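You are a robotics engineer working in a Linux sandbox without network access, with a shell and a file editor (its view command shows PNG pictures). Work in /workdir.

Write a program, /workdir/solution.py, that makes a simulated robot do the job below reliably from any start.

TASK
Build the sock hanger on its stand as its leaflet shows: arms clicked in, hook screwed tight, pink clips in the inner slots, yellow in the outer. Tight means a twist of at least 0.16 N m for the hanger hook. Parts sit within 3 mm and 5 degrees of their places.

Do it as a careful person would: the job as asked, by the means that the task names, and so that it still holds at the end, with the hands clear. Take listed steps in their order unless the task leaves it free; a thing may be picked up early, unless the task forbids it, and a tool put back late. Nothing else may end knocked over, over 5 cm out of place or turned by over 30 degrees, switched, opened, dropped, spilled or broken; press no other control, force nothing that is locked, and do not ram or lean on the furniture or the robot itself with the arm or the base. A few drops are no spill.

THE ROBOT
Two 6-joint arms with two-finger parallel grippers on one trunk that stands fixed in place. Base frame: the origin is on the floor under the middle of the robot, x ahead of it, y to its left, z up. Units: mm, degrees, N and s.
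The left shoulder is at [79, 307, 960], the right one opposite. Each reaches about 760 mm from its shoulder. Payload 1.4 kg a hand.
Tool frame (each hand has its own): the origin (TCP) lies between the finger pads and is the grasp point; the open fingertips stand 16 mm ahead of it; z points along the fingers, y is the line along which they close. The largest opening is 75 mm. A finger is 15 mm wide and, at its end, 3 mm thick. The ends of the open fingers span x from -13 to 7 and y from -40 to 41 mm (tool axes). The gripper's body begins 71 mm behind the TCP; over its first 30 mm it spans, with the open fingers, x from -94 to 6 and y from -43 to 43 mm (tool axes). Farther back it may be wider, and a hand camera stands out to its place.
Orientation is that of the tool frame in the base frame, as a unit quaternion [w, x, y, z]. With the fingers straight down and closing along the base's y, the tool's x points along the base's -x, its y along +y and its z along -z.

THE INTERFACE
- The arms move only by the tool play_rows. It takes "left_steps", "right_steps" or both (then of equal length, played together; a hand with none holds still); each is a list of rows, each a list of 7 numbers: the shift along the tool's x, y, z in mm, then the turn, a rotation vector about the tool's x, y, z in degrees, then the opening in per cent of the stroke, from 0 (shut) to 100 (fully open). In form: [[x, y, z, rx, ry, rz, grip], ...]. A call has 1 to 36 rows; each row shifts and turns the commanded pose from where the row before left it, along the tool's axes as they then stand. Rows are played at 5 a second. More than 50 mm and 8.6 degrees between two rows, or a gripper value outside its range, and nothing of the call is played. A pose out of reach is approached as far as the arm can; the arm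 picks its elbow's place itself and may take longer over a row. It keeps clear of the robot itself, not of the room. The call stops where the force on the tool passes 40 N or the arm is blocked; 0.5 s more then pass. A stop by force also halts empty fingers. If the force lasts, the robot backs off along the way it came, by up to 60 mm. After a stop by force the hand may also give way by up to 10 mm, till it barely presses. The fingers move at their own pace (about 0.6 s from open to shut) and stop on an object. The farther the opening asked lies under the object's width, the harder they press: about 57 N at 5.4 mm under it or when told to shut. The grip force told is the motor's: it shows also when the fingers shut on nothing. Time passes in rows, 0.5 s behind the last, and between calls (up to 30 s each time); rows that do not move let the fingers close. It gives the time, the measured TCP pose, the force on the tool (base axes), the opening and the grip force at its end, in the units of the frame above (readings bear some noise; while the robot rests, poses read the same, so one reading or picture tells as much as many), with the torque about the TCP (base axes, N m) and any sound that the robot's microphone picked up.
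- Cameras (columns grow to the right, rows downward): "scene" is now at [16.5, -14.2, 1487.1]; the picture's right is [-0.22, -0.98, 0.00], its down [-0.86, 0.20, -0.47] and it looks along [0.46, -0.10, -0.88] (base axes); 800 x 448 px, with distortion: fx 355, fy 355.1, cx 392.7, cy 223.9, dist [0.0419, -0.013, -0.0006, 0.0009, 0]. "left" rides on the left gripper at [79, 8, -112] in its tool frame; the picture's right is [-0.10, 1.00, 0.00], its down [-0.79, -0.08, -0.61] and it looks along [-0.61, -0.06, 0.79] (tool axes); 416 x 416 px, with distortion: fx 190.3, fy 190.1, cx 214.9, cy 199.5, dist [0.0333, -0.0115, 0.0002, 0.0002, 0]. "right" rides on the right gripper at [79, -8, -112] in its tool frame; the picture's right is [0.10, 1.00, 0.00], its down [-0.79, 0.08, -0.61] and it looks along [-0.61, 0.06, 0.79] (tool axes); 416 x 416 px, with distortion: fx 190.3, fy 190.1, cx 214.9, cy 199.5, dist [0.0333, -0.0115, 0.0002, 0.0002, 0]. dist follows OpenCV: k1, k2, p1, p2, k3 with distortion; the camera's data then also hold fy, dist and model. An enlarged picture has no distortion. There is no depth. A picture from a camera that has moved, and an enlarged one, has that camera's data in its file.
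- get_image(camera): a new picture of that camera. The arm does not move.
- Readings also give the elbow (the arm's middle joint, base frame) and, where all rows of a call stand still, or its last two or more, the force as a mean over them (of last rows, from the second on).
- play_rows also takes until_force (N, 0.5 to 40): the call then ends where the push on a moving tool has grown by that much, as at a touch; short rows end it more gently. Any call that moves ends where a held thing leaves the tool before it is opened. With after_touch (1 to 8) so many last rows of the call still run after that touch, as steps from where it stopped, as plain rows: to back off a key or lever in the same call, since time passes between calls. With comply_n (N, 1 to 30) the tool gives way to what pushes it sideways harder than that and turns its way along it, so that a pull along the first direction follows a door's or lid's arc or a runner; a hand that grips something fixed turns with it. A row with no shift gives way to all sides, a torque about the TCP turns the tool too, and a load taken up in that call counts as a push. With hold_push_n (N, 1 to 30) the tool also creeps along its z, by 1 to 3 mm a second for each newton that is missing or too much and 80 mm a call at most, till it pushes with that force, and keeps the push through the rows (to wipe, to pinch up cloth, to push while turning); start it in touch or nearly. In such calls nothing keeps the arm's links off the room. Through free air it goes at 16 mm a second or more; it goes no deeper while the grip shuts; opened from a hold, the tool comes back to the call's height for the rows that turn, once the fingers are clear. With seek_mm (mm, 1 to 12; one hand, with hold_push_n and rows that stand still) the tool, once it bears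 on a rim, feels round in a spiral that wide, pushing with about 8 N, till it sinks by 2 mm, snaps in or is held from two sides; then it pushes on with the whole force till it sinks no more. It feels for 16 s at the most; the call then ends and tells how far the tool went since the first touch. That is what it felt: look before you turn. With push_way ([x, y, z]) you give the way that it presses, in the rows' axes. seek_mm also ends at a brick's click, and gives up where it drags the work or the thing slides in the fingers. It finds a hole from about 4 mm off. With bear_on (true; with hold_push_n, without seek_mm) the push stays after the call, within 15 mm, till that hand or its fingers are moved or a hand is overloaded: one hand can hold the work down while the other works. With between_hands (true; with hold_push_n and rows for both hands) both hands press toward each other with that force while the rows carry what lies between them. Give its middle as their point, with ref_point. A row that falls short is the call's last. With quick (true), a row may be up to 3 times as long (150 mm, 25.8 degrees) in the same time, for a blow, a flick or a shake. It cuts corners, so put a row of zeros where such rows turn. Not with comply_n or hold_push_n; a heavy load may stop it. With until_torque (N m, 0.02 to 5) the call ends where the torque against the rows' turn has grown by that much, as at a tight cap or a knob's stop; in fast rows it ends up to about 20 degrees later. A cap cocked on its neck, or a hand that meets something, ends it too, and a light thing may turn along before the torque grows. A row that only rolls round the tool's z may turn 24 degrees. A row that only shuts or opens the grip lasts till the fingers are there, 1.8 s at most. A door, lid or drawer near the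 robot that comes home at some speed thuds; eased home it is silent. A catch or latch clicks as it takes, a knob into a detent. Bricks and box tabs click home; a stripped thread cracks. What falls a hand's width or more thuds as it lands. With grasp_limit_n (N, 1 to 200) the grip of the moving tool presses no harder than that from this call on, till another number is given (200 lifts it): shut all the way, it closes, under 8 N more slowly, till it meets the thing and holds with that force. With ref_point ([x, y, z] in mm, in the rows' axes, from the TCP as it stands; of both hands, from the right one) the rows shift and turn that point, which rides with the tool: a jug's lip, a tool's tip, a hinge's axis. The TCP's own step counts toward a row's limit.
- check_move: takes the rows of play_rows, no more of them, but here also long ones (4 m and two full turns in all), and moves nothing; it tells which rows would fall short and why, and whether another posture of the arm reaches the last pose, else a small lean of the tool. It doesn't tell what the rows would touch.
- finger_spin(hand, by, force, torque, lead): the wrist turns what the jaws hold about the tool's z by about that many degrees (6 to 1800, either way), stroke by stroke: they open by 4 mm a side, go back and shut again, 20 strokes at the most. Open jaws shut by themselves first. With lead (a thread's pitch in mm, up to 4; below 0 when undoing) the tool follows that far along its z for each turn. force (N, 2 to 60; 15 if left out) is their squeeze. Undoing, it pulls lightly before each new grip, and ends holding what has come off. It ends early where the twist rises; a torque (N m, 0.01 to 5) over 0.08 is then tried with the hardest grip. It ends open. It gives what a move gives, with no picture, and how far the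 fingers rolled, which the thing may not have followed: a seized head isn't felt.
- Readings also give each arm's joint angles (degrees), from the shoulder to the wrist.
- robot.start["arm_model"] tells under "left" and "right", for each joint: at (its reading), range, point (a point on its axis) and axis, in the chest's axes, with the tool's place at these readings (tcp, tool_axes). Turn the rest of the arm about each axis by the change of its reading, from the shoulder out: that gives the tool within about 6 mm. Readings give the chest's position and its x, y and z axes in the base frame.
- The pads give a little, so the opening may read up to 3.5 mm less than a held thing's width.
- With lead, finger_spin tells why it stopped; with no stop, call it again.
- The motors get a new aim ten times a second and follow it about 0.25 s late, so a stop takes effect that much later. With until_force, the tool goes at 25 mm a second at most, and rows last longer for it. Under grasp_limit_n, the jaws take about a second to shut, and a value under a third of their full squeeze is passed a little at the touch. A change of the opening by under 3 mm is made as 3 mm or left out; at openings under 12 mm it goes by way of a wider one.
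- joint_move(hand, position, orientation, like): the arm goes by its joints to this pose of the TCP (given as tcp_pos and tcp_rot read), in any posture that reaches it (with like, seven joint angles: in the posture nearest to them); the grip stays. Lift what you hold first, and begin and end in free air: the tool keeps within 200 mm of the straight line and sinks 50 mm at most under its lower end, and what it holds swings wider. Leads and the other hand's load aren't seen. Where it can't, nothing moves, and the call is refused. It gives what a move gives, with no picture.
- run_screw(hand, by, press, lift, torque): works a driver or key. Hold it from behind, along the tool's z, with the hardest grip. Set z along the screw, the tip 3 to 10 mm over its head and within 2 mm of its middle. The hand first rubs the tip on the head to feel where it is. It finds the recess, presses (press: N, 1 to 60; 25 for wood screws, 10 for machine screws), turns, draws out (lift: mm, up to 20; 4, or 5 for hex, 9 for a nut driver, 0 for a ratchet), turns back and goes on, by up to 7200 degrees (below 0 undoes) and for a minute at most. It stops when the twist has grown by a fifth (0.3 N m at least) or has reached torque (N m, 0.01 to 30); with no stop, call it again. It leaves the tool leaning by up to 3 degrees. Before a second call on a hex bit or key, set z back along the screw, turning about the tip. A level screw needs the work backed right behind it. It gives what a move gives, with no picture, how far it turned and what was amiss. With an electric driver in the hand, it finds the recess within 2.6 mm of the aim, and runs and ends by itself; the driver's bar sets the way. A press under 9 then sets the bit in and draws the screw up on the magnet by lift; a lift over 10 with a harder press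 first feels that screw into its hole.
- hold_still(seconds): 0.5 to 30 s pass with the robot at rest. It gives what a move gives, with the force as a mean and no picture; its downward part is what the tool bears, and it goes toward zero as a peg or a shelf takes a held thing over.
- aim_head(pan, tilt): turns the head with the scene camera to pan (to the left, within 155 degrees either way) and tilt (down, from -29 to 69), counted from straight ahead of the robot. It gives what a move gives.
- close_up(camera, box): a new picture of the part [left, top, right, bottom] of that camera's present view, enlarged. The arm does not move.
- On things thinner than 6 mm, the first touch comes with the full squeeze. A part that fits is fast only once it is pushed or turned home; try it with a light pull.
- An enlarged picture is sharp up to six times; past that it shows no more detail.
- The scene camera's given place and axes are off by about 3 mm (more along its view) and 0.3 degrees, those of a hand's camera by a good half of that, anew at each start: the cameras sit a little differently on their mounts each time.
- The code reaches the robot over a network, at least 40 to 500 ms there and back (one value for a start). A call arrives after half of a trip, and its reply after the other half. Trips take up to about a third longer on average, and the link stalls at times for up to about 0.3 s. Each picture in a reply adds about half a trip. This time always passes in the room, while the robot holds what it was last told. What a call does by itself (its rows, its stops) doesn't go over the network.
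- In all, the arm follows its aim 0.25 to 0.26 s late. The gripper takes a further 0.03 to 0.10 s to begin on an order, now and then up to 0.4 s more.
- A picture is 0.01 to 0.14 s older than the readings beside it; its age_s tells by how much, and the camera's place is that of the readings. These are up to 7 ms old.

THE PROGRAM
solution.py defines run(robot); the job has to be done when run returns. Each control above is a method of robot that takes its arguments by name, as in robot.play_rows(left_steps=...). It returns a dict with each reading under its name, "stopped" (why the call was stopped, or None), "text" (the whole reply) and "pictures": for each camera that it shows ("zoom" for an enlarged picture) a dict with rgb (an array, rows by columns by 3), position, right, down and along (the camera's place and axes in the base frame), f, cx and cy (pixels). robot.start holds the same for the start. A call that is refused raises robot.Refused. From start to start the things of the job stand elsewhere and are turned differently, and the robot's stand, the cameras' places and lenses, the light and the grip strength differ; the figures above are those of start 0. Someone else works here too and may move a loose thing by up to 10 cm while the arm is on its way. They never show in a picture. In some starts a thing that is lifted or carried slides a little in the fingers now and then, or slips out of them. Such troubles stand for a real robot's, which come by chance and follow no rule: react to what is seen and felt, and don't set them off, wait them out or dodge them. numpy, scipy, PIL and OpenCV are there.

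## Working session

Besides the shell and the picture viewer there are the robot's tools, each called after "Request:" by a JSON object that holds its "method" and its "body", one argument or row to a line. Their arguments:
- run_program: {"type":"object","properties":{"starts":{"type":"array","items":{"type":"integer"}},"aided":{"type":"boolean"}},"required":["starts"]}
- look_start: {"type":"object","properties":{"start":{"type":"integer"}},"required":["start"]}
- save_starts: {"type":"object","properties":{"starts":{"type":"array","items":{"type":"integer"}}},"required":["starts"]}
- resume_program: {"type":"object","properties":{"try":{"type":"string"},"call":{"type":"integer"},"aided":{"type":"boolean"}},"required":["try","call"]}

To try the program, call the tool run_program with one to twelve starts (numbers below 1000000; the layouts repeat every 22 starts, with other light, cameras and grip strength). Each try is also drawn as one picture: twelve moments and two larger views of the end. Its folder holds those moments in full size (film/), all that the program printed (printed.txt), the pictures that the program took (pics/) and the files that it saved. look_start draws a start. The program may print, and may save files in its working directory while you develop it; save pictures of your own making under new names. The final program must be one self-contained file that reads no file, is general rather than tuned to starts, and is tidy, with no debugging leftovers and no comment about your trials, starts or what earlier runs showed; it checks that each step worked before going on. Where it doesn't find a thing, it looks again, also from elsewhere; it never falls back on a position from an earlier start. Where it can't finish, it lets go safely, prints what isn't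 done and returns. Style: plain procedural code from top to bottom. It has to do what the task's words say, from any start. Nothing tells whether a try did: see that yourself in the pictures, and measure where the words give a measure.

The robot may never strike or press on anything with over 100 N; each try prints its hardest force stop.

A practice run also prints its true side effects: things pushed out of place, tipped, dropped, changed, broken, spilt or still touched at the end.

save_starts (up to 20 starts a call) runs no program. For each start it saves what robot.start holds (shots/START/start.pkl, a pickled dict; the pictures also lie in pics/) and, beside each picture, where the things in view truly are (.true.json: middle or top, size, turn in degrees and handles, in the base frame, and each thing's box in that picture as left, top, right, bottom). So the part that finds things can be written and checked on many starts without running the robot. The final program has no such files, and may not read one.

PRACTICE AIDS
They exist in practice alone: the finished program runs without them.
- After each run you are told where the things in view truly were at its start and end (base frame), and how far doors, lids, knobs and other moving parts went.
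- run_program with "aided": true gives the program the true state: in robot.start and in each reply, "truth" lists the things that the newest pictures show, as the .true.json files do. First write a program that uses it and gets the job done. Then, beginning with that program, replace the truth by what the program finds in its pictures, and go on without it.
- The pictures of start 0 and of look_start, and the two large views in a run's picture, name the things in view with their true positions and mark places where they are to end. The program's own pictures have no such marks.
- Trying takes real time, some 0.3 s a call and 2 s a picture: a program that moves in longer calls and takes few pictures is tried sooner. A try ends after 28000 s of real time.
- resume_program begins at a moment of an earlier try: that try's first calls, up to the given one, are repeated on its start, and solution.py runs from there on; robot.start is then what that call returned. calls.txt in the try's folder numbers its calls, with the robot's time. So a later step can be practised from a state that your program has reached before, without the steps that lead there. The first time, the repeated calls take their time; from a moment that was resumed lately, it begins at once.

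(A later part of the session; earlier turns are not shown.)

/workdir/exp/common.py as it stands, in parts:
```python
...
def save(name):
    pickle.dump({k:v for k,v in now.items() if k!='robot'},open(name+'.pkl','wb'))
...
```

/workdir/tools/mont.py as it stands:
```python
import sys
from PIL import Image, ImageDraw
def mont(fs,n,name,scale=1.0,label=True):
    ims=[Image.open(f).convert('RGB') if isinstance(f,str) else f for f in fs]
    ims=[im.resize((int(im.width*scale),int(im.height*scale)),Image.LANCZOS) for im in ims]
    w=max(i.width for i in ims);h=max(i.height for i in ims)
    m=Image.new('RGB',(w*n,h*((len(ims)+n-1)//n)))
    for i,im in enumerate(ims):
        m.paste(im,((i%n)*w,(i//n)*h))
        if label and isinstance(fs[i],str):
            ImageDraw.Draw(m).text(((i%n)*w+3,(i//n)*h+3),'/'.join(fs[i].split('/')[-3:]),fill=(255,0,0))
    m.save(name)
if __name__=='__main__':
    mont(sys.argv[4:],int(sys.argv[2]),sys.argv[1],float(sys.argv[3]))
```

```bash
cd /workdir; cat src/80_build.py; cat exp/common.py; ls tools; cat tools/ov.sh tools/lg.sh tools/build.sh tools/resume.sh tools/sub.py
```

```text
# ---------------------------------------------------------------- putting parts in their places

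def aim(frame):
    """The tool's pose that brings the held part to a frame."""
    tool = frame @ inv(now["holding"]["held"])
    if reserve(now["holding"]["hand"], tool) < -4:
        raise Trouble("the part sits so in the fingers that its place is out of reach")
    return tool


def downward(hand):
    return [float(v) for v in -where(hand)[2, :3]]


def see_hub(hand, cover=(), turns=(0,)):
    """Where the hand's camera sees the hub; its twist on the stand is noted."""
    for turns, reach, enough in ((turns, 5, 0.66), ((0, -4, 4, -8, 8, -13), 10, 0.55)):
        fit = sight(hand, built_shape(), [hanger() @ spin(turn) for turn in turns], reach, (3, 3, 2, 0.7, 0.7, 4), cover, HUB[0][::9, :3])
        if fit["share"] > enough:
            now["twist"] = between(now["hub"], fit["frame"])[5]
            return fit["frame"]
    raise Trouble("the hand's camera does not make out the hub")


def set_down(hand, frame, slant, width):
    """Sets the held part down on the table."""
    def tool():
        pivot = frame @ inv(now["holding"]["held"]) @ pose((0, 0, 12))
        return over_table(aim(grounded(now["holding"]["kind"], pivot @ pose(turn=(0, -slant, 0)) @ inv(pivot) @ frame)), width, TABLE)

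    travel(hand, raised(tool(), 30))
    in_hand()
    move(hand, raised(tool(), 8), pace=10)
    move(hand, raised(tool(), -0.5), pace=3)
    unload(hand)
    release(hand, width)


def press(hand, *pushes):
    """Presses down with one force after the other, and tells whether a click was heard."""
    for push in pushes:
        play(hand, [np.zeros(6)] * 8, hold_push_n=push, push_way=downward(hand))
        if "snap" in now["reply"]["text"] or "click" in now["reply"]["text"]:
            return True
    return False


def press_with_fingertips(arm):
    """Presses on the root of an arm that stands loose in its pocket."""
    ways = [(heading, tilt) for heading in range(0, 360, 15) for tilt in range(10, 55, 10)]
    pokes = np.array([arm["local"] @ tool_pose((25, 0, 9), heading, tilt) @ pose((-5.5, 0, -16)) for heading, tilt in ways])
    hand, i = easiest(raised(hanger() @ pokes, 2), 0, reliefs(), [np.sin(np.radians(heading)) ** 2 + (tilt / 40) ** 2 for heading, tilt in ways])
    approach(hand, raised(hanger() @ pokes[i], 20), 0)
    tool = see_hub(hand) @ pokes[i]
    settle(hand, raised(tool, 9))
    heard = press(hand, 10, 26, 30)
    unload(hand)
    move(hand, raised(tool, 30), pace=12)
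    return heard


def into_pocket(hand, stop):
    """Lines an arm's peg up with its pocket, lowers it in and presses it home.

    The camera judges the peg's distance least well, so further tries aim a little outward or inward."""
    travel(hand, raised(aim(stop["frame"]), 30))
    for outward in (0, 2, -1.5, 3.5, 0.5, -2.5, 2, 5):
        in_hand()
        for height in (14.5, 12):
            tool = aim(see_hub(hand, held_solids()) @ stop["local"] @ pose((outward, 0, 0)))
            settle(hand, raised(tool, height), 0.5)
        move(hand, raised(tool, 7), raised(tool, 0), pace=2.5)
        show(hand, "down", tool)
        heard = press(hand, 10)
        peg = apply(inv(see_hub(hand, held_solids()) @ stop["local"]) @ where(hand) @ now["holding"]["held"], (24, 0, 0))
        print("peg", outward, peg)
        if heard or peg[2] < 5:
            break
        unload(hand)
        move(hand, raised(tool, 14), raised(tool, 28), pace=6)
    else:
        raise Trouble("an arm does not enter its pocket")
    heard = heard or press(hand, 26, 30)
    unload(hand)
    release(hand, 20)
    arm = now["built"][stop["name"]] = on_hanger(*stop["name"])
    if not (heard or press_with_fingertips(arm) or press_with_fingertips(arm)):
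        raise Trouble("an arm does not click in")


def see_slot(hand, stop, cover):
    """Where the hand's camera sees the hanger, judged by the arm that holds a slot."""
    k, radius = stop["name"][1], SLOT_RADIUS[stop["kind"]]
    frame = hanger() @ spin(60 * k)
    cover = cover + around(frame @ pose((100, 0, 9)), now["built"]["arm", k], stop)
    for turns in ((0,), (0, -3, 3, -6, 6)):
        fit = sight(hand, ARM, [frame @ spin(turn) for turn in turns], 6, (3, 3, 2, 1, 1, 1.5), cover, column(oblong(45, 136, -12, 9), 0, 9))
        if fit["share"] > 0.6:
            now["twist"] += np.degrees(apply(inv(frame) @ fit["frame"], (radius, 0, 9))[1] / radius) * 0.8
            return fit["frame"] @ spin(-60 * k)
    raise Trouble("the hand's camera does not make out an arm's slot")


def into_slot(hand, stop):
    """Slides a clip's stem into its slot from the side, lets its head down on the arm and checks its seat."""
    def tool(hub, out, up):
        return pose(slot_way(stop) * out + UP * up) @ aim(hub @ stop["local"])

    outside = tool(hanger(), 29, 7)
    travel(hand, outside)
    try:
        in_hand()
        for out in (21, 15):
            hub = see_slot(hand, stop, held_solids())
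            settle(hand, tool(hub, out, 6), 0.6)
        if not all(move(hand, tool(hub, out, up), pace=3) for out, up in ((7, 6), (-2, 5), (-1.5, 0.5))):
            raise Trouble("a clip met something on its way into the slot")
    except Trouble:
        move(hand, outside, pace=5)
        raise
    release(hand, 26, 25)
    now["things"].append(stop)
    hub = see_slot(hand, stop, placed(CLIP, hub @ stop["local"])[1])
    fit = sight(hand, CLIP, [hub @ stop["local"]], 5, (3, 3, 0.3, 1.5, 1.5, 2), around(hub @ stop["local"], stop))
    miss = between(hub @ stop["local"], fit["frame"])
    print("seat", miss, (hub @ stop["local"])[:3, :3] @ miss[:3] @ slot_way(stop), round(fit["share"], 2), now["twist"])
    if fit["share"] < 0.5:
        raise Trouble("a clip is not seen in its slot")
    if size(miss[:2]) > 2.5 or size(miss[3:]) > 6:
        stop["local"] = inv(hub) @ fit["frame"]
    elif "bound" not in stop:
        now["built"][stop["name"]] = now["things"].pop()


def heading_of(tool):
    return wrap(bearing(tool[:3, 1]) - 90)


def onto_stud(hand, stop):
    """Sets the hook on the stud and starts its thread under a light push."""
    travel(hand, raised(aim(stop["frame"]), 22))
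    in_hand()
    for height in (10, 6):
        hub = see_hub(hand, held_solids())
        tool = aim(hub @ stop["local"])
        settle(hand, raised(tool, height), 0.5)
    move(hand, raised(tool, -1), pace=2)
    swings = np.array([swung(tool, hub[:3, 3], angle) for angle in range(10, 130, 10)])
    wind(hand, 10 * np.append(np.isinf(effort(hand, swings, 64, reliefs())), True).argmax(), hold_push_n=4, push_way=downward(hand))
    unload(hand)
    yaw = bearing((inv(hanger()) @ where(hand) @ now["holding"]["held"])[:3, 0])
    now["built"][stop["name"]], now["tight"] = on_hanger("hook", 0, yaw), 0
    release(hand, 66, 20)


def collar_grip(height, heading, tilt):
    return tool_pose(now["hub"][:3, 3] + UP * (height + 10), heading, tilt) @ pose((0, 0, -12))


def screwing_grip():
    """The hand, the tilt and the range of headings that give the longest strokes at the stud."""
    headings, maps, best = np.arange(-150, 151, 5), reliefs(now["built"]["hook", 0]), (0,)
    for hand, tilt in itertools.product(HANDS, range(30, 55, 5)):
        free = effort(hand, np.array([collar_grip(10, heading, tilt) for heading in headings]), 66, maps, 8) < 1.8
        for run in np.split(np.arange(len(free)), np.flatnonzero(np.diff(free)) + 1):
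            if free[run[0]]:
                best = max(best, (min(5 * len(run), 150) - tilt / 2, hand, tilt, headings[run[0]], headings[run[-1]]))
    if best[0] < 60:
        raise Trouble("no hand has room to turn the hook")
    return best[1:]


def see_hook(hand, turned):
    """How the hook stands on the stud after it was turned so far: its bearing and its height over the hub."""
    hook = now["built"]["hook", 0]
    yaw, height = bearing(frame_of(hook)[:3, 0]) - turned, hook["local"][2, 3] - turned * 1.25 / 360
    hub = see_hub(hand, placed(HOOK, spin(yaw, now["hub"][:3, 3] + UP * height))[1], (0, -4, 4))
    guess = hub @ spin(yaw - bearing(hub[:3, 0]), UP * height)
    fit = sight(hand, HOOK, [guess @ spin(turn) for turn in (0, -12, 12)], 2, (0.3, 0.3, 2, 0.3, 0.3, 8))
    if fit["share"] < 0.5:
        raise Trouble("the hook is not seen on the stud")
    yaw, height = bearing(fit["frame"][:3, 0]), height + np.clip(between(guess, fit["frame"])[2], -1.5, 1.5) * 0.6
    hook["local"] = spin(yaw - bearing(hanger()[:3, 0]), UP * height)
    return yaw, height


def screw_tight():
    """Turns the hook stroke by stroke. The hub gives on its stand like a spring, so its twist shows the torque."""
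    hand, tilt, last, first = screwing_grip()
    print("screwing", hand, tilt, last, first)
    approach(hand, raised(collar_grip(now["built"]["hook", 0]["local"][2, 3], first, tilt), 25), 66)
    (yaw, height), heading, twists = see_hook(hand, 0), first, []
    for stroke in range(60):
        start = min(range(first, last, -5), key=lambda a: max(45, abs(wrap(yaw - a, 180))))
        if not move(hand, *[collar_grip(height, a, tilt) for a in np.linspace(heading, start, int(abs(start - heading) / 6) + 2)]):
            now["shunned"].append((hand, where(hand)))
            raise Trouble("the hand met something at the hook")
        set_width(hand, 0)
        if not grips_part(hand, KIT["hook"]["thick"]):
            raise Trouble("the fingers do not get the hook's collar")
        heading = heading_of(where(hand))
        for _ in range(40):
            if heading < last + 4 or now["tight"] > 1:
                break
            step = 150 if height > 11.4 else 30 if height > 10.6 else 12 if now["twist"] > -7.5 else 6
            wind(hand, min(heading - last, step), until_torque=0.3)
            turned = wrap(heading - heading_of(where(hand)))
            heading, (yaw, height) = heading - turned, see_hook(hand, turned)
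            twists.append(now["twist"])
            now["tight"] += now["twist"] < max(-11, min(-9.5, np.median(twists) - 3.8)) and height < 10.8
            print("stroke", stroke, round(heading), round(yaw), round(height, 2), round(now["twist"], 1), now["reply"][hand + "_ft_torque"][2], now["reply"]["stopped"])
        if now["tight"] > 1:
            wind(hand, now["twist"] - 1)
            release(hand, 66, 25)
            now["twist"] = 0
            return see_hook(hand, 0)
        set_width(hand, 66, 3)
    raise Trouble("the hook does not get tight")


def straighten():
    """Nudges the hanger, by one of its arms, back to the middle of its play on the stand."""
    now["nudges"] += 1
    straddles = np.array([spin(60 * k) @ pinch((100, 0, 8.3), 180, tilt) for k in range(6) for tilt in range(15, 45, 5)])
    hand, i = easiest(hanger() @ straddles, 32, reliefs())
    approach(hand, raised(hanger() @ straddles[i], 25), 32)
    for _ in range(4):
        hub = see_hub(hand, placed(HOOK, frame_of(now["built"]["hook", 0]))[1], (0, -2, 2))
        print("straighten", now["twist"])
        move(hand, hub @ straddles[i], pace=8)
        if abs(now["twist"]) < 0.8:
            break
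        move(hand, hub @ spin(-now["twist"] - 5.7 * np.sign(now["twist"])) @ straddles[i], pace=4)
        now["twist"] = 0
    release(hand, 32, 30)


# ---------------------------------------------------------------- making room for the hanger

SWEEP = np.array([rot((0, 0, 60 * k + turn)) @ (radius, 0, 0) for k in range(6) for turn in range(-17, 10, 2) for radius in (100, 120, 137)])


def clearance(block):
    """How far the block keeps from where arms and hanging clips will be."""
    x, y, _ = apply(inv(block) @ now["hub"], SWEEP).T
    return np.maximum(x * np.sign(x.mean()) - 40, abs(y) - 130).min()


def pushed(block, spot, way):
    """Where the block slides when a fingertip pushes a spot of its side by a short way (base axes)."""
    way = (way @ block[:3, :3])[:2]
    shift = (72 ** 2 * way + spot * (spot @ way)) / (72 ** 2 + spot @ spot)
    return block @ spin(np.degrees(spot[0] * shift[1] - spot[1] * shift[0]) / 72 ** 2, (*shift, 0))


def plan_push(home):
    """The push that clears the hanger and leaves the block nearest to its home: hand, first pose and way."""
    block, maps, pushes = now["block"], reliefs(), []
    rim = np.array([(x, y, 0) for x in (-48, 48) for y in range(-138, 139, 6)] + [(x, y, 0) for x in range(-48, 49, 6) for y in (-138, 138)])
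    sides = [((40 * s, y), (-s, 0, 0)) for s in (1, -1) for y in range(-110, 111, 10)]
    for spot, way in sides + [((x, 130 * s), (0, -s, 0)) for s in (1, -1) for x in (-20, 0, 20)]:
        way, moved = block[:3, :3] @ way, block
        for distance in range(5, 100, 5):
            moved = pushed(moved, np.array(spot), 5 * way)
            points, off, turn = apply(moved, rim), size(moved[:2, 3] - home[:2, 3]), abs(wrap(between(home, moved)[5], 180))
            fresh = (abs(apply(inv(block), points)[:, :2]) - (46, 136)).max(1) > 0
            if turn > 25 or maps[0][cells(points[fresh])].max(initial=0) > TABLE:
                break
            if clearance(moved) > clearance(block) + 2:
                pushes.append((max(0, 6 - clearance(moved)) * 2 + off / 2 + turn / 3, spot, way, distance, moved))
    tips = np.array([tool_pose((0, 0, 0), heading, tilt) @ pose((0, 0, -13)) for heading in range(-150, 151, 15) for tilt in range(0, 55, 10)])
    best = (np.inf,)
    for cost, spot, way, distance, moved in sorted(pushes, key=lambda push: push[0]):
        if cost < best[0]:
            firsts = pose(apply(block, (*spot, 15)) - 17 * way) @ tips
            for hand in HANDS:
                ends = pose(way * distance) @ firsts
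                total = cost + 2 * effort(hand, firsts, 0, maps, 60)
                total[(reserve(hand, pose(12 * way) @ ends) < 5) | (room(hand, block @ inv(moved) @ ends, 0, maps) < 2)] = np.inf
                best = min(best, (total.min(), hand, firsts[total.argmin()], way * (distance + 11)), key=lambda push: push[0])
    return best[1:]


def clear_block():
    """Pushes the block of clips aside, as little as will do, if it stands under the hanger."""
    home = now["block"]
    for _ in range(5):
        print("block", round(clearance(now["block"]), 1), between(home, now["block"])[[0, 1, 5]])
        push = plan_push(home) if clearance(now["block"]) < 1 else ()
        if not push:
            break
        hand, first, way = push
        approach(hand, raised(first, 25), 0)
        if move(hand, first, pace=10):
            move(hand, pose(way) @ first, pace=5)
        move(hand, pose(-10 * unit(way)) @ where(hand), pose(-10 * unit(way) + 100 * UP) @ where(hand), pace=20)
        survey()


# ---------------------------------------------------------------- the job

def bring(kind):
    """Takes a part to its place or to a stop on the way there. A grip that fails is shunned from then on."""
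    now["moves"] += 1
    if now["moves"] > 70:
        raise Trouble("the parts do not reach their places")
    thing, hand, grip, stop, slant = choose(kind)
    print(now["reply"]["clock"], thing["kind"], thing["site"], frame_of(thing)[:3, 3].round(), hand, "->", stop["site"], stop.get("name"), "via" * ("bound" in stop), round(stop.get("strain", 0) / 0.7) or "", round(heading_of(stop["frame"] @ grip)), round(180 - lean(stop["frame"] @ grip)), now.pop("log"))
    now["shunned"].append((hand, frame_of(thing) @ grip))
    pick(thing, hand, grip, gape(thing), KIT[thing["kind"]]["thick"])
    now["shunned"][-1] = (hand, stop["frame"] @ grip)
    if stop["site"] == "table":
        set_down(hand, stop["frame"], slant, gape(stop))
        now["things"].append(stop)
        stop["frame"] = find(hand, stop, stop["frame"], 15)
    else:
        dict(pocket=into_pocket, stud=onto_stud, slot=into_slot)[stop["site"]](hand, stop)
    now["shunned"].pop()


def fetch_stranded():
    """Lays the parts that lie far off or the wrong way up where they are handy."""
    while now["moves"] < 70:
        moves = [(*fetch_move(thing), thing) for thing in stranded()]
        if not any(move_[0] < np.inf for move_ in moves):
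            break
        cost, hand, grip, frame, thing = min(moves, key=lambda move_: move_[0])
        print(now["reply"]["clock"], "fetch", thing["kind"], thing["frame"][:3, 3].round(), round(lean(thing["frame"])), hand, round(cost, 1), "->", frame[:3, 3].round(), round(lean(frame)), apply(grip, (0, 0, 12)).round(), (thing["frame"] @ grip)[2, 1:3], (frame @ grip)[2, 1:3])
        now["moves"] += 1
        now["shunned"].append((hand, thing["frame"] @ grip))
        pick(thing, hand, grip, ODD_WIDE, ODD_THICK)
        set_down(hand, frame, 0, ODD_WIDE)
        now["shunned"].pop()
        survey()


def left_to_do():
    missing = {kind: sum((kind, k) not in now["built"] for k in range(count)) for kind, count in COUNTS.items()}
    return ["%d %s part(s) not in place" % (n, kind) for kind, n in missing.items() if n] + ["hook not tight"] * int(now["tight"] < 2)


def next_step():
    """Does the first of the leaflet's steps that is still open."""
    clear_block()
    fetch_stranded()
    for kind in COUNTS:
        if open_goals(kind) or kind == "hook" and now["tight"] < 2:
            while open_goals(kind):
                bring(kind)
            return screw_tight() if kind == "hook" else None
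    straighten()


def run(robot):
    get_ready(robot)
    job()


def job():
    setbacks = []
    while len(setbacks) < 15 and setbacks.count(len(now["built"])) < 6:
        try:
            free_hands()
            survey()
            if not left_to_do() and (abs(now["twist"]) < 0.8 or now["nudges"] > 2):
                break
            next_step()
        except Trouble as trouble:
            print("SETBACK", trouble)
            setbacks.append(len(now["built"]))
    free_hands()
    print("LEFT", left_to_do())
import pickle,os,time,traceback
np.set_printoptions(precision=2,suppress=True,linewidth=170)
_log=open('log.txt','w');_print=print
def print(*a):
    _print(*a,file=_log);_log.flush()
def extra(r):
    return [l for l in r['text'].split('\n') if l and not l.startswith(('left_','right_','clock','chest','head','left joints','right joints','stops so far'))]
def show(h,tag='',T=None):
    r=now['reply'];W=where(h)
    print(tag,h[0],'t',r['clock'],W[:3,3],'' if T is None else np.r_[W[:3,3]-T[:3,3],rotvec(W@inv(T))],'F',force(h),'op',opening(h),r['stopped'] or '',extra(r) or '')
def save(name):
    pickle.dump({k:v for k,v in now.items() if k!='robot'},open(name+'.pkl','wb'))
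def load(robot,name):
    now.update(pickle.load(open(name,'rb')));now.update(robot=Counted(robot),reply=robot.start);_calls[0]=int(name[-8:-4])
def snap(cam,P,r,tag=''):
    C=eye_of(cam);pts=apply(inv(C),np.array(P,float)+np.vstack([np.eye(3),-np.eye(3)])*r)
    return close_up(cam,pts,2)
def draw(p,m,X,cover=(),scale=2,im=None,col=(255,0,0)):
    if im is None:im=cv2.resize(p['rgb'],None,fx=scale,fy=scale,interpolation=cv2.INTER_CUBIC)
    for u in in_sight(p,m,X,cover)[1]:
        cv2.circle(im,tuple(int(v) for v in((u+.5)*scale-.5)*16),12,col,-1,cv2.LINE_AA,4)
    return im
_sight=sight;_n=[0];_calls=[0]
class Counted:
    def __init__(s,r):s.r=r;s.start=r.start;s.Refused=r.Refused
    def __getattr__(s,k):
        f=getattr(s.r,k)
        def g(**a):
            _calls[0]+=1;return f(**a)
        return g
def sight(camera,shape,guesses,reach,give,cover=(),focus=None):
    import sys
    f=_sight(camera,shape,guesses,reach,give,cover,focus);_n[0]+=1
    if 'picture' in f:
        im=draw(f['picture'],shape,f['view'],f['cover'],1.5);cv2.putText(im,f"{_n[0]} {f['share']:.2f} {f['count']}",(5,30),0,1,(0,255,0),2)
        cv2.imwrite(f'fit{_n[0]:03d}.jpg',im[:,:,::-1],[1,80])
    print('   fit',_n[0],sys._getframe(1).f_code.co_name,camera[0],round(f['share'],2),f['count'],between(guesses[0],f['frame']))
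    return f
_play=play
def play(hand,steps,**o):
    import sys
    d=_play(hand,steps,**o);r=now['reply']
    if r['stopped'] or extra(r) or 'hold_push_n' in o or abs(force(hand)).max()>16:show(hand,'   play#%d %s %s'%(_calls[0],sys._getframe(2).f_code.co_name,o.get('hold_push_n','')))
    return d
_choose=choose
def choose(*a):
    save('at%04d'%_calls[0]);print('--- call',_calls[0],'real',round(time.time()-_t0))
    return _choose(*a)
_settle=settle
def settle(hand,target,*a):
    c=_calls[0];_settle(hand,target,*a);m=between(where(hand),target)
    if size(m[:3])>1.2:print('   settle',_calls[0]-c,m,round(reserve(hand,target)))
_survey=survey
def survey():
    _survey();print('survey',[(t['kind'],t['frame'][:3,3].round().tolist(),round(lean(t['frame']))) for t in now['things'] if t['site']=='table'],sum(t['site']=='hole' for t in now['things']),'built',len(now['built']),'twist',round(now['twist'],1))
_panorama=panorama
def panorama():
    p=_panorama();cv2.imwrite('pano%04d.jpg'%_calls[0],p['rgb'][:,:,::-1],[1,95]);save('sv%04d'%_calls[0]);return p
_run=run;_t0=time.time()
def run(robot):
    try:
        (main if 'main' in globals() else lambda r:_run(Counted(r)))(robot)
    except Exception:
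        t=traceback.format_exc();print(t);_print(t[-130:])
    _print([l[8:60].strip() for l in open('log.txt') if l.startswith(('SETBACK','LEFT'))]);_print('calls',_calls[0],'real',round(time.time()-_t0),'built',len(now.get('built',())))
b2.py
ba.py
base.py
build.sh
cal1.py
cal2.py
cl.py
clipfit.py
d1.py
dev.py
e1.py
e2.py
e3.py
e4.py
e5.py
fing.py
fit.py
fits.py
hookfit.py
hubs.pkl
kin0.py
lay.py
lf.py
lg.sh
mk.sh
mont.py
mounts.pkl
mv.py
ov.sh
p1.py
p10.py
p11.py
p12.py
p13.py
p2.py
p3.py
p4.py
p5.py
p6.py
p7.py
p8.py
p9.py
r1.py
r2.py
r3.py
resume.sh
shots.py
sub.py
t1.py
t10.py
t2.py
t3.py
t4.py
t5.py
t6.py
t7.py
t8.py
t9.py
#!/bin/bash
grep -v '^ *File\|^    [ ~^a-z(]\|^$\|^   fit\|^   play\|^down\|^stroke\|^   check\|^   settle\|^survey' /workdir/runs/$1/log.txt | sed 's/  */ /g;s/\. / /g;s/\.\]/]/g' | awk '/^--- call/{printf "#%s ",$3;next}1' | cut -c1-130 | uniq -f1
#!/bin/bash
# lg.sh RUN from-call to-call : log between the given planning moments
awk -v a=$2 -v b=${3:-99999} '/^--- call/{c=$3} c>=a&&c<=b' /workdir/runs/$1/log.txt | grep -v '^ *File\|^    [ ~^a-z(]\|^$' | sed 's/  */ /g' | cut -c1-${W:-170}
#!/bin/bash
# build.sh [experiment.py]
cd /workdir; cat src/*.py "$@" > solution.py; python3 -m py_compile solution.py && wc -l solution.py
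#!/bin/bash
# resume.sh RUN CALL [exp]
cd /workdir; printf "def main(robot):\n    load(robot,'/workdir/runs/$1/at%04d.pkl');job()\n" $2 > /tmp/resume.py; tools/build.sh exp/common.py /tmp/resume.py $3
def sub(p,a,b):
    p='/workdir/src/'+[f for f in __import__('os').listdir('/workdir/src') if f.startswith(p)][0] if p[0].isdigit() else p
    s=open(p).read();assert s.count(a)==1,(p,s.count(a),a);open(p,'w').write(s.replace(a,b))
```

```bash
cd /workdir; for s in 5 10; do echo == $s; tools/ov.sh 037_start$s; done; cat tools/fits.py; cat tools/dev.py
```

```text
== 5
 leaflet 0.84 795 [-31.12 -4.5 -5.32 0 -0 -2.51]
block 42.3 [0 0 0]
73.3 fetch arm [612 281 737] 0 left -0.8 -> [347 -6 736] 6 [27 -0 6] [ 0.27 -0.93] [ 0.26 -0.95]
 leaflet 0.85 795 [-31.08 -4.49 -5.32 0 -0 -2.49]
#82 132.0 arm table [536 35 733] left -> table None via -80 31 [11.2, 9.7, 0.1, 0.0, 8.0, 4.3]
#102 181.3 arm table [373 -14 733] right -> pocket ('arm', 0) 30 45 [5.2, 9.7, 0.1, 0.2, 8.0, 4.3]
peg 0 [26.54 0.19 1.01]
#136 243.0 arm table [374 245 737] right -> pocket ('arm', 4) 9 -270 46 [0.1, 8.2]
SETBACK the hand's camera does not make out the hub
 leaflet 0.87 794 [-15.63 -5.06 -4.73 0 -0 -2.39]
block 42.3 [0 0 0]
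#183 314.5 arm table [474 22 733] right -> pocket ('arm', 4) 9 88 46 [0.1, 13.2]
SETBACK the hand's camera does not make out the hub
 leaflet 0.86 794 [-18.18 -4.88 -4.71 0 -0 -2.39]
block 42.3 [0 0 0]
#232 404.4 arm table [475 24 733] right -> pocket ('arm', 4) 7 86 45 [0.1, 18.0]
peg 0 [23.08 1.68 0.73]
#269 479.2 arm table [519 300 733] left -> pocket ('arm', 2) -33 35 [0.1]
peg 0 [23.34 -0.32 1.23]
#304 541.9 arm table [347 -6 733] left -> table None via 60 19 [21.1, 8.0, 4.3]
#323 573.8 arm table [321 235 733] right -> pocket ('arm', 1) 9 86 46 [14.1, 8.0, 4.3]
SETBACK the right hand met something on its way
 leaflet 0.79 796 [-8.38 -1.01 -7.3 0 0 0.81]
block 42.3 [0 0 0]
#352 622.0 arm table [564 274 737] left -> table None via 60 19 [27.0, 8.0, 4.3]
#374 672.5 arm table [321 236 733] right -> pocket ('arm', 1) 9 86 46 [20.0, 8.0, 4.3]
peg 0 [25.47 -2.12 0.77]
#413 743.1 arm table [516 267 737] left -> table None via -120 19 [8.0, 4.3]
#437 788.2 arm table [397 -14 733] right -> pocket ('arm', 3) 27 35 [1.1, 4.3]
peg 0 [22.03 0.06 0.44]
#473 SETBACK no further arm part was found
 leaflet 0.88 801 [ 19.24 -14.26 -6.93 0 -0 0.74]
block 42.3 [0 0 0]
#486 SETBACK no further arm part was found
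 leaflet 0.88 801 [ 19.62 -14.18 -7.21 0 -0 0.87]
block 42.3 [0 0 0]
#495 SETBACK no further arm part was found
 leaflet 0.88 802 [ 19.59 -14.07 -7.35 0 -0 0.84]
block 42.3 [0 0 0]
#504 SETBACK no further arm part was found
 leaflet 0.88 802 [ 19.58 -14.08 -7.35 0 -0 0.84]
block 42.3 [0 0 0]
#513 SETBACK no further arm part was found
 leaflet 0.88 801 [ 19.59 -14.21 -7.21 0 -0 0.86]
block 42.3 [0 0 0]
#522 SETBACK no further arm part was found
LEFT ['1 arm part(s) not in place', '1 hook part(s) not in place', '6 pink part(s) not in place', '6 yellow part(s) not in place',
== 10
 leaflet 0.99 512 [76.49 2.01 -3.27 -0 0 0.02]
block -73.5 [0 0 0]
 leaflet 1.0 512 [71.73 2 -3.22 -0 0 0.02]
block -37.6 [ 41.06 -6.7 165.25]
 leaflet 1.0 512 [76.47 1.99 -3.27 -0 0 0.01]
block -14.5 [ 92.19 -31.12 -29.7 ]
119.6 fetch arm [649 120 737] 1 left 1.0 -> [387 -54 736] 6 [100 -0 6] [-0.27 -0.93] [-0.26 -0.9 ]
 leaflet 1.0 512 [71.73 2 -3.22 -0 0 0.02]
172.3 fetch arm [689 92 737] 1 left 2.9 -> [327 114 738] 13 [27 -1 6] [ 0.51 -0.86] [ 0.31 -0.95]
SETBACK the arm part is not seen in the fingers
 leaflet 1.0 512 [71.73 2 -3.22 -0 0 0.02]
block -14.5 [0 0 0]
 leaflet 1.0 512 [71.73 2 -3.22 -0 0 0.02]
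block 4.1 [-13.69 0.01 2.77]
#163 253.0 arm table [610 146 738] right -> pocket ('arm', 4) 5 -255 55 [1.0, 0.1, 0.1, 0.2, 2.6, 1.0]
SETBACK the hand's camera does not make out the hub
 leaflet 1.0 512 [71.73 2 -3.22 -0 0 0.02]
block 4.1 [0 0 0]
#214 329.0 arm table [ 455 -268 733] right -> pocket ('arm', 4) -254 20 [1.0, 0.1, 0.0, 0.0, 1.7, 1.0]
peg 0 [22.78 -0.02 0.55]
#251 386.4 arm table [491 228 738] left -> pocket ('arm', 2) -15 40 [1.0, 0.1]
peg 0 [22.77 -0.91 9.07]
peg 2 [23.17 0.14 1.4 ]
#308 462.9 hook table [696 -23 740] right -> table None via 43 52 [1.0, 37.9]
SETBACK the hook part is not where it was seen
 leaflet 0.99 512 [71.74 2 -3.22 -0 0 0.03]
block 4.1 [0 0 0]
#329 501.9 hook table [696 -23 740] right -> table None via 43 52 [1.0, 43.9]
SETBACK the hook part is not where it was seen
 leaflet 0.99 512 [71.74 2.01 -3.22 -0 0 0.03]
block 4.1 [0 0 0]
#346 545.1 hook table [696 -23 740] right -> table None via 43 52 [1.0, 49.8]
SETBACK the right hand met something on its way
 leaflet 0.99 512 [76.47 2 -3.27 -0 0 0.02]
block 4.1 [0 0 0]
#378 608.4 arm table [284 -22 733] right -> pocket ('arm', 0) 45 20 [1.0]
peg 0 [25.77 -0.14 0.25]
#414 664.8 arm table [386 -51 733] right -> pocket ('arm', 5) -15 15 [1.1, 1.7, 1.8]
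peg 0 [25.19 -0.02 0.42]
#447 708.2 arm table [531 201 737] right -> pocket ('arm', 3) 45 45 [1.1, 1.7]
peg 0 [21.26 0.27 0.72]
#482 755.7 arm table [570 173 737] left -> pocket ('arm', 1) -75 40 [1.1]
peg 0 [22.54 0.16 1.07]
 leaflet 0.98 512 [-41.96 1.34 -2.73 -0 0 -0.07]
block 4.1 [0 0 0]
#529 818.4 hook table [ 445 -298 741] right -> table None via 65 23 [22.9]
#550 859.5 hook table [300 -12 740] left -> table None via 40 55 [10.8]
#571 905.1 hook table [303 2 718] right -> stud ('hook', 0) 36 20 [0.0]
screwing right 30 -65 105
SETBACK the hand met something at the hook
 leaflet 0.8 728 [10.49 0.69 -1.89 0 0 -0.13]
block 3.8 [0 0 0]
screwing right 30 -65 95
SETBACK the hand met something at the hook
 leaflet 0.78 726 [15.67 -0.75 -0 0 0 -0.13]
block 4.1 [0 0 0]
screwing right 30 -65 95
SETBACK the hand met something at the hook
 leaflet 0.78 726 [15.67 -0.76 -0 0 0 -0.13]
block 4.1 [0 0 0]
screwing right 30 -65 95
SETBACK the hand met something at the hook
 leaflet 0.79 726 [15.66 -0.76 -0 0 0 -0.13]
block 4.1 [0 0 0]
screwing right 30 -65 95
SETBACK the hand met something at the hook
 leaflet 0.79 728 [10.51 0.7 -1.89 0 0 -0.14]
block 4.1 [0 0 0]
screwing right 30 -65 95
SETBACK the hand met something at the hook
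LEFT ['6 pink part(s) not in place', '6 yellow part(s) not in place', 'hook not tight']
import sys;sys.path.insert(0,'/workdir/tools')
from mont import mont
from PIL import Image
d=sys.argv[1];ims=[]
for a in sys.argv[2:]:
    r,n=a.split(':') if ':' in a else (d,a)
    ims.append(Image.open(f'/workdir/runs/{r}/fit{int(n):03d}.jpg').resize((480,480)))
mont(ims,min(3,len(ims)),'/tmp/a.png',1)
import glob,json,pickle,sys,time,os
for _f in sorted(glob.glob('/workdir/src/*.py')): exec(compile(open(_f).read(),_f,'exec'))
from PIL import Image
sys.path.insert(0,'/workdir/tools')
from mont import mont
np.set_printoptions(precision=2,suppress=True,linewidth=170)
def loadpic(f):
    p=json.load(open(f.replace('.png','.json')))
    p['rgb']=cv2.imread(f)[:,:,::-1].copy()
    return p
def draw(p,m,X,cover=(),scale=2,im=None,col=(255,0,0)):
    if im is None:im=cv2.resize(p['rgb'],None,fx=scale,fy=scale,interpolation=cv2.INTER_CUBIC)
    for u in in_sight(p,m,X,cover)[1]:
        cv2.circle(im,tuple(int(v) for v in((u+.5)*scale-.5)*16),12,col,-1,cv2.LINE_AA,4)
    return im
def sheet(ims,n,scale=1,name='/tmp/a.png'):
    mont([Image.fromarray(i) if isinstance(i,np.ndarray) else i for i in ims],n,name,scale)
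import inspect
def defaults(fn):return {k:v.default for k,v in inspect.signature(fn).parameters.items() if v.default is not inspect._empty}
_ns=[];_mode=[None,0]
def edge(start,end,first,second,curved=False):
    start,end=np.array(start,float),np.array(end,float);n=max(1,round(size(end-start)/1.2))
    if _mode[0]=='rec':_ns.append(n)
    if _mode[0]=='play':n=_ns[_mode[1]];_mode[1]+=1
    return [[*(start+(end-start)*(i+.5)/n),*unit(end-start),*first,*second,curved] for i in range(n)]
def bundle(fn,par,free,obs,Xs,spans,sig=None,psig=3):
    """obs: (picture, group, args, cover, pre) ; view = pre@Xs[group]"""
    X0=list(Xs);par=dict(par);p0=dict(par);nf=len(free);D=np.zeros((len(Xs),6));sig=np.array(sig if sig is not None else [[10]*6]*len(Xs),float)
    for span in spans:
        cache={};A=[];b=[];w=[]
        for p,g,args,cover,pre in obs:
            if args not in cache:
                _ns.clear();_mode[0]='rec';m=fn(*args,**par);J=[]
                for k in free:
                    _mode[:]=['play',0];J.append((fn(*args,**{**par,k:par[k]+.01})[0][:,:3]-m[0][:,:3]))
                _mode[0]=None;cache[args]=m,J
            m,J=cache[args];X=pre@nudged(X0[g],D[g])
            rows,spots,nn=in_sight(p,m,X,cover)
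            if len(rows)<5:continue
            off,wt=nearest_edges(p,spots,nn,span);P=m[0][rows,:3]
            a=np.zeros((len(rows),nf+6*len(Xs)))
            for i,j in enumerate(J):a[:,i]=((pixels(p,apply(X,P+j[rows]))-spots)*nn).sum(1)/.01
            for i,d in enumerate(np.eye(6)*.01):a[:,nf+6*g+i]=((pixels(p,apply(pre@nudged(X0[g],D[g]+d),P))-spots)*nn).sum(1)/.01
            A.append(a);b.append(off);w.append(wt)
        A=np.vstack(A);b=np.concatenate(b);w=np.concatenate(w);K=1/np.r_[[psig]*nf,sig.ravel()]**2;cur=np.r_[[par[k]-p0[k] for k in free],D.ravel()];c=np.zeros(len(K))
        for k in range(10):
            t=.5*w/(1+((A@c-b)/(max(.5,span/4)*(3 if k<3 else 1)))**2)
            c=np.linalg.solve(A.T@(A*t[:,None])+np.diag(K),A.T@(t*b)-K*cur)
        for k,v in zip(free,c):par[k]+=v
        D+=c[nf:].reshape(-1,6)
    print({k:round(float(v),2) for k,v in par.items()},'share',np.mean((abs(A@c-b)<1)&(w>.15)).round(2))
    return par,[nudged(X,d) for X,d in zip(X0,D)],D
def state(s,run=None):
    f=sorted(glob.glob(f'/workdir/runs/{run or "*"}_start{s}/state.pkl'))[0 if run is None else -1]
    now.clear();now.update(pickle.load(open(f,'rb')));return now['pano']
```

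```bash
cd /workdir; W=190 tools/lg.sh 037_start5 136 136; W=190 tools/lg.sh 037_start5 183 183;  W=190 tools/lg.sh 037_start5 323 323
```

```text
--- call 136 real 207
243.0 arm table [374. 245. 737.] right -> pocket ('arm', 4) 9 -270 46 [0.1, 8.2]
 fit 18 find r 0.81 245 [ 1.41 -0.62 -0.13 -0.32 -0.06 -0.14]
 fit 19 find r 0.78 242 [-0.39 -0.25 -0.38 -0.05 -0.09 0.06]
 fit 20 in_hand r 0.84 202 [-1.17 -0.34 0.74 -0.23 0.23 0.18]
 fit 21 in_hand r 0.76 200 [ 0.15 0.18 0.16 0.04 0.16 -0.21]
 fit 22 see_hub r 0.91 303 [-0.7 2.12 0.16 0.03 -0.16 0.46]
 fit 23 see_hub r 0.9 425 [-0.55 1.61 0.61 0.02 -0.27 0.07]
 settle 5 [ 1.07 1.55 0.72 -0.21 0.02 0.05] 14
down r t 282.6 [601.1 -55.11 830.54] [-0.22 0.74 3.49 1.22 0.68 -0.36] F [ 5.7 -0.6 4.5] op 10.7 
 play#162 into_pocket 10 r t 285.2 [600.72 -54.93 826.33] F [-2.7 -4. 10.6] op 10.7 
 fit 24 see_hub r 0.42 416 [-2.98 1.73 1.33 0.74 -2.05 1.24]
 fit 25 see_hub r 0.51 433 [-2.25 2.42 0.83 0.3 -1.72 7. ]
SETBACK the hand's camera does not make out the hub
 check ('arm', 0) 0.93 468 [ 0.49 -0.13 0.07 -0.39 -0.13 0.01]
 leaflet 0.87 794 [-15.63 -5.06 -4.73 0. -0. -2.39]
survey [('arm', [347.0, -6.0, 733.0], 6), ('arm', [519.0, 300.0, 733.0], 6), ('arm', [474.0, 22.0, 733.0], 6), ('arm', [516.0, 267.0, 737.0], 1), ('arm', [564.0, 274.0, 737.0], 0), ('hook', 
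block 42.3 [0. 0. 0.]
--- call 183 real 272
314.5 arm table [474. 22. 733.] right -> pocket ('arm', 4) 9 88 46 [0.1, 13.2]
 fit 26 find r 0.78 238 [ 1.75 -0.86 -0.74 0.36 -0.17 0.29]
 fit 27 find r 0.79 260 [-0.28 0.32 -0.39 -0.16 -0.02 -0.06]
 fit 28 in_hand r 0.78 241 [-1.39 -0.32 -0.15 0.12 0.11 0.38]
 fit 29 in_hand r 0.78 206 [-0.38 0.09 -0.28 -0.69 -0.08 -0.31]
 fit 30 see_hub r 0.9 285 [-0.71 2.18 -0.1 -0.01 -0.1 0.73]
 fit 31 see_hub r 0.93 425 [-0.88 1.34 -0.37 0.17 -0.1 -0.16]
down r t 372.5 [599.83 -55.03 830.58] [ 0.15 1.91 3.46 0.63 -0.05 -0.28] F [7.2 0.2 5.4] op 10.7 
 play#211 into_pocket 10 r t 375.2 [599.46 -54.93 827.27] F [ 2.8 -3.4 11.2] op 10.7 
 fit 32 see_hub r 0.47 417 [-4.98 0.05 2.18 0.74 -1.46 -1.08]
 fit 33 see_hub r 0.48 432 [-4.33 0.86 1.6 0.51 -2.11 1.99]
SETBACK the hand's camera does not make out the hub
 check ('arm', 0) 0.94 467 [ 0.51 -0.08 0.08 -0.3 -0.07 -0.05]
 leaflet 0.86 794 [-18.18 -4.88 -4.71 0. -0. -2.39]
survey [('arm', [347.0, -6.0, 733.0], 6), ('arm', [519.0, 300.0, 733.0], 6), ('arm', [475.0, 24.0, 733.0], 6), ('arm', [516.0, 267.0, 737.0], 0), ('arm', [564.0, 274.0, 737.0], 0), ('hook', 
block 42.3 [0. 0. 0.]
--- call 323 real 438
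573.8 arm table [321. 235. 733.] right -> pocket ('arm', 1) 9 86 46 [14.1, 8.0, 4.3]
 fit 53 find r 0.91 364 [-1.73 2.48 -1.72 -0.56 -0.21 0.09]
 fit 54 find r 0.91 339 [-0.48 0.22 -0.38 0.06 0.14 0.12]
 settle 3 [ 3.17 0.67 0.77 0.03 0.3 -0.05] 32
 fit 55 in_hand r 0.81 107 [ 0.16 0.55 -2.22 -1.08 -0.11 -0.76]
 play#339 travel r t 609.1 [326.51 252.53 905.63] F [-1.4 -1. 0. ] op 0.0 stopped in row 5 (right hand): the held thing left the tool; the commanded pose is now the measured one ['heard: thu
SETBACK the right hand met something on its way
 check ('arm', 0) 0.92 467 [ 0.49 -0.17 0.09 -0.3 -0.12 -0.12]
 check ('arm', 4) 0.94 462 [ 0.08 0.3 0.07 0.23 -0.11 0.11]
 check ('arm', 2) 0.95 483 [-0.34 -0.41 0.02 -0.54 0.11 0.13]
 leaflet 0.79 796 [-8.38 -1.01 -7.3 0. 0. 0.81]
survey [('arm', [516.0, 267.0, 737.0], 1), ('arm', [564.0, 274.0, 737.0], 1), ('hook', [700.0, 271.0, 740.0], 100)] 12 built 3 twist -3.9
block 42.3 [0. 0. 0.]
```

```bash
cd /workdir; python3 tools/fits.py 037_start5 23 24 25 54 55 33; ls runs/037_start5 | grep -v fit | tr '\n' ' '; sed -n 330,342p runs/037_start5/calls.txt | cut -c1-400; grep -n "left the tool" runs/*/log.txt | cut -c1-260
```

```text
at0082.pkl at0102.pkl at0136.pkl at0183.pkl at0232.pkl at0269.pkl at0304.pkl at0323.pkl at0352.pkl at0374.pkl at0413.pkl at0437.pkl at0473.pkl at0486.pkl at0495.pkl at0504.pkl at0513.pkl at0522.pkl calls.txt film film.png log.txt pano0050.jpg pano0082.jpg pano0183.jpg pano0232.jpg pano0352.jpg pano0486.jpg pano0495.jpg pano0504.jpg pano0513.jpg pano0522.jpg pics printed.txt solution.py sv0050.pkl sv0082.pkl sv0183.pkl sv0232.pkl sv0352.pkl sv0486.pkl sv0495.pkl sv0504.pkl sv0513.pkl sv0522.pkl 330 594.8 s close_up
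331 596.6 s play_rows
332 597.9 s play_rows
333 599.2 s play_rows
334 600.6 s play_rows
335 602.9 s play_rows
336 604.5 s play_rows
337 606.0 s play_rows
338 606.5 s close_up
339 609.1 s play_rows
340 611.0 s play_rows
341 612.5 s play_rows
342 620.6 s play_rows
runs/026_start1/log.txt:5:   play#62 <genexpr>  l t 78.2 [282.87 114.65 796.46]  F [-0.5  0.3 -0.5] op 0.0 stopped in row 3 (left hand): the held thing left the tool; the commanded pose is now the measured one ['stopped in row 3 (left hand): the held thing lef
runs/029_start3/log.txt:256:   play#604 release  r t 961.5 [547.13 -16.66 872.37]  F [ 3.4  1.7 -0.2] op 36.6 stopped in row 4 (right hand): the held thing left the tool; the commanded pose is now the measured one ['stopped in row 4 (right hand): the held thin
runs/029_start4/log.txt:35:   play#155 <genexpr>  r t 250.0 [369.08 299.97 774.64]  F [ 2.2  4.  -0.8] op 0.0 stopped in row 3 (right hand): the held thing left the tool; the commanded pose is now the measured one ['stopped in row 3 (right hand): the held thin
runs/033_start7/log.txt:140:   play#430 travel  l t 636.4 [559.84  77.41 890.44]  F [ 0.8 -0.6 -0.3] op 0.0 stopped in row 19 (left hand): the held thing left the tool; the commanded pose is now the measured one ['heard: thud', 'stopped in row 19 (left hand): 
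runs/037_start5/log.txt:110:   play#339 travel  r t 609.1 [326.51 252.53 905.63]  F [-1.4 -1.   0. ] op 0.0 stopped in row 5 (right hand): the held thing left the tool; the commanded pose is now the measured one ['heard: thud, thud', 'stopped in row 5 (right h
```

View /tmp/a.png

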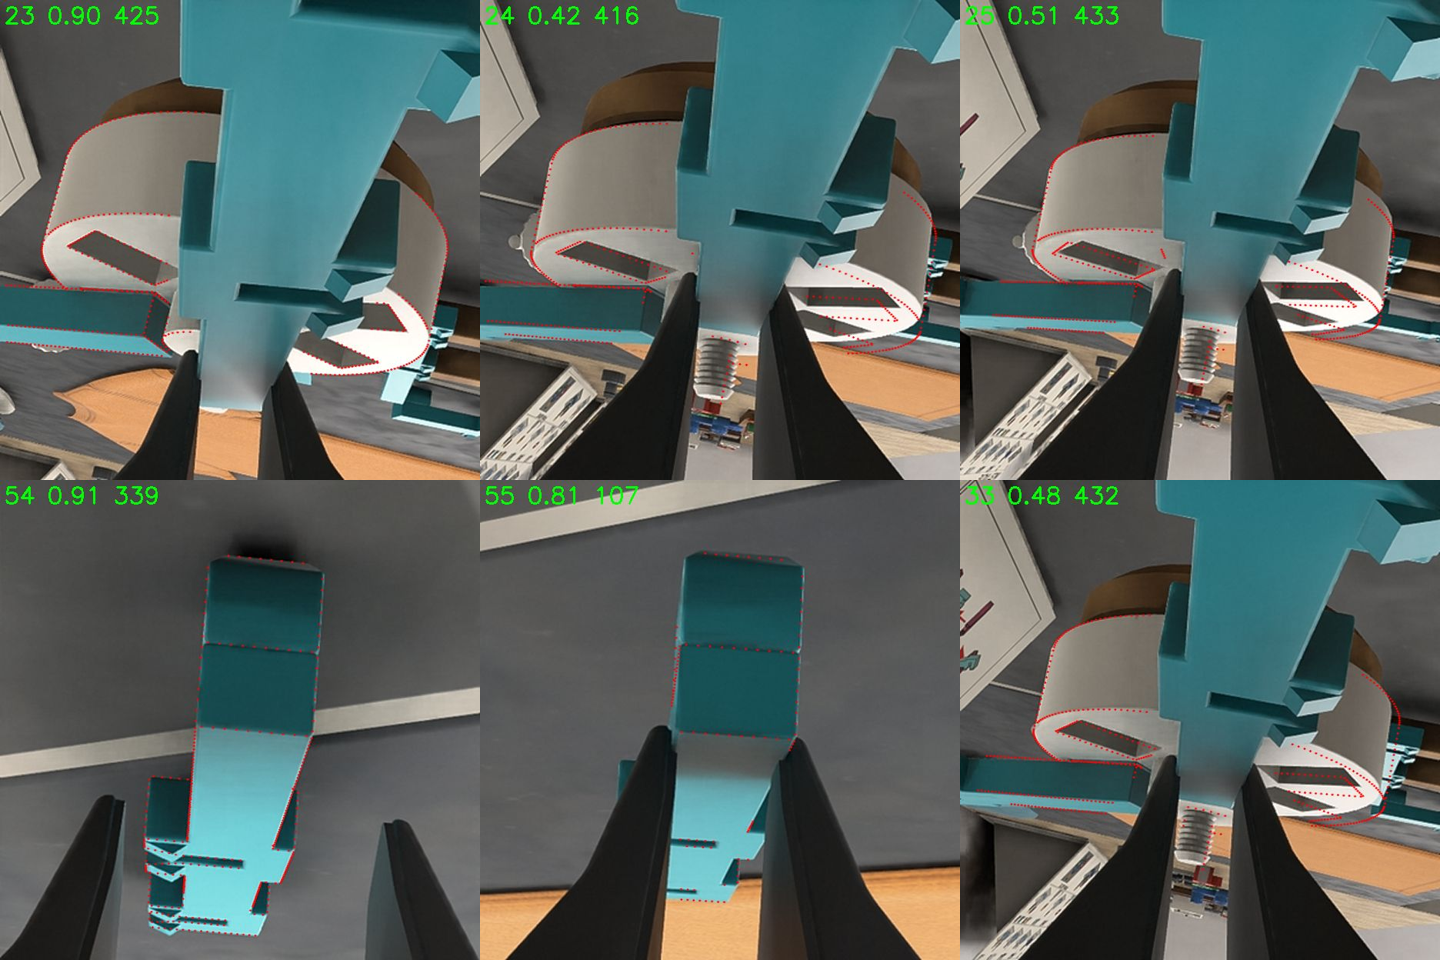

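```bash
cd /workdir; python3 -c "
from PIL import Image
a=Image.open('runs/037_start5/pano0232.jpg').resize((1120,620));b=Image.open('runs/037_start5/pano0352.jpg').resize((1120,620))
c=Image.new('RGB',(1120,1240));c.paste(a,(0,0));c.paste(b,(0,620));c.save('/tmp/a.png')"; W=250 tools/lg.sh 033_start7 400 430 | head -20
```

```text
--- call 417 real 490
617.5 arm table [441. 255. 732.] left -> pocket ('arm', 5) -47 25 [4.0]
 fit 63 find l 0.92 346 [ 0.26 -1.41 0.46 -0.72 -0.04 0.13]
 fit 64 find l 0.92 277 [ 0.78 0.63 -0.86 0.11 0.04 0.29]
 fit 65 in_hand l 0.92 140 [ 0. -0.07 -0.37 0.14 0.22 -0.24]
 play#430 travel l t 636.4 [559.84 77.41 890.44] F [ 0.8 -0.6 -0.3] op 0.0 stopped in row 19 (left hand): the held thing left the tool; the commanded pose is now the measured one ['heard: thud', 'stopped in row 19 (left hand): the held thing left the
SETBACK the left hand met something on its way
 check ('arm', 2) 0.98 446 [-0.16 -0.72 0.07 -0.44 0.37 -0.21]
 check ('arm', 0) 0.97 336 [ 0.31 0.16 0.41 0.18 -0.14 0.1 ]
 check ('arm', 4) 0.91 517 [-0.43 0.24 0.09 0.47 0.32 -0.03]
 check ('arm', 3) 1.0 369 [-0.47 -0.32 0.18 0.32 0.3 0.16]
 check ('arm', 1) 0.96 471 [ 0.37 -0.19 0.28 -0.45 -0.01 -0.47]
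survey [('hook', [342.0, -39.0, 719.0], 0)] 12 built 5 twist -8.4
block 3.5 [0. 0. 0.]
```

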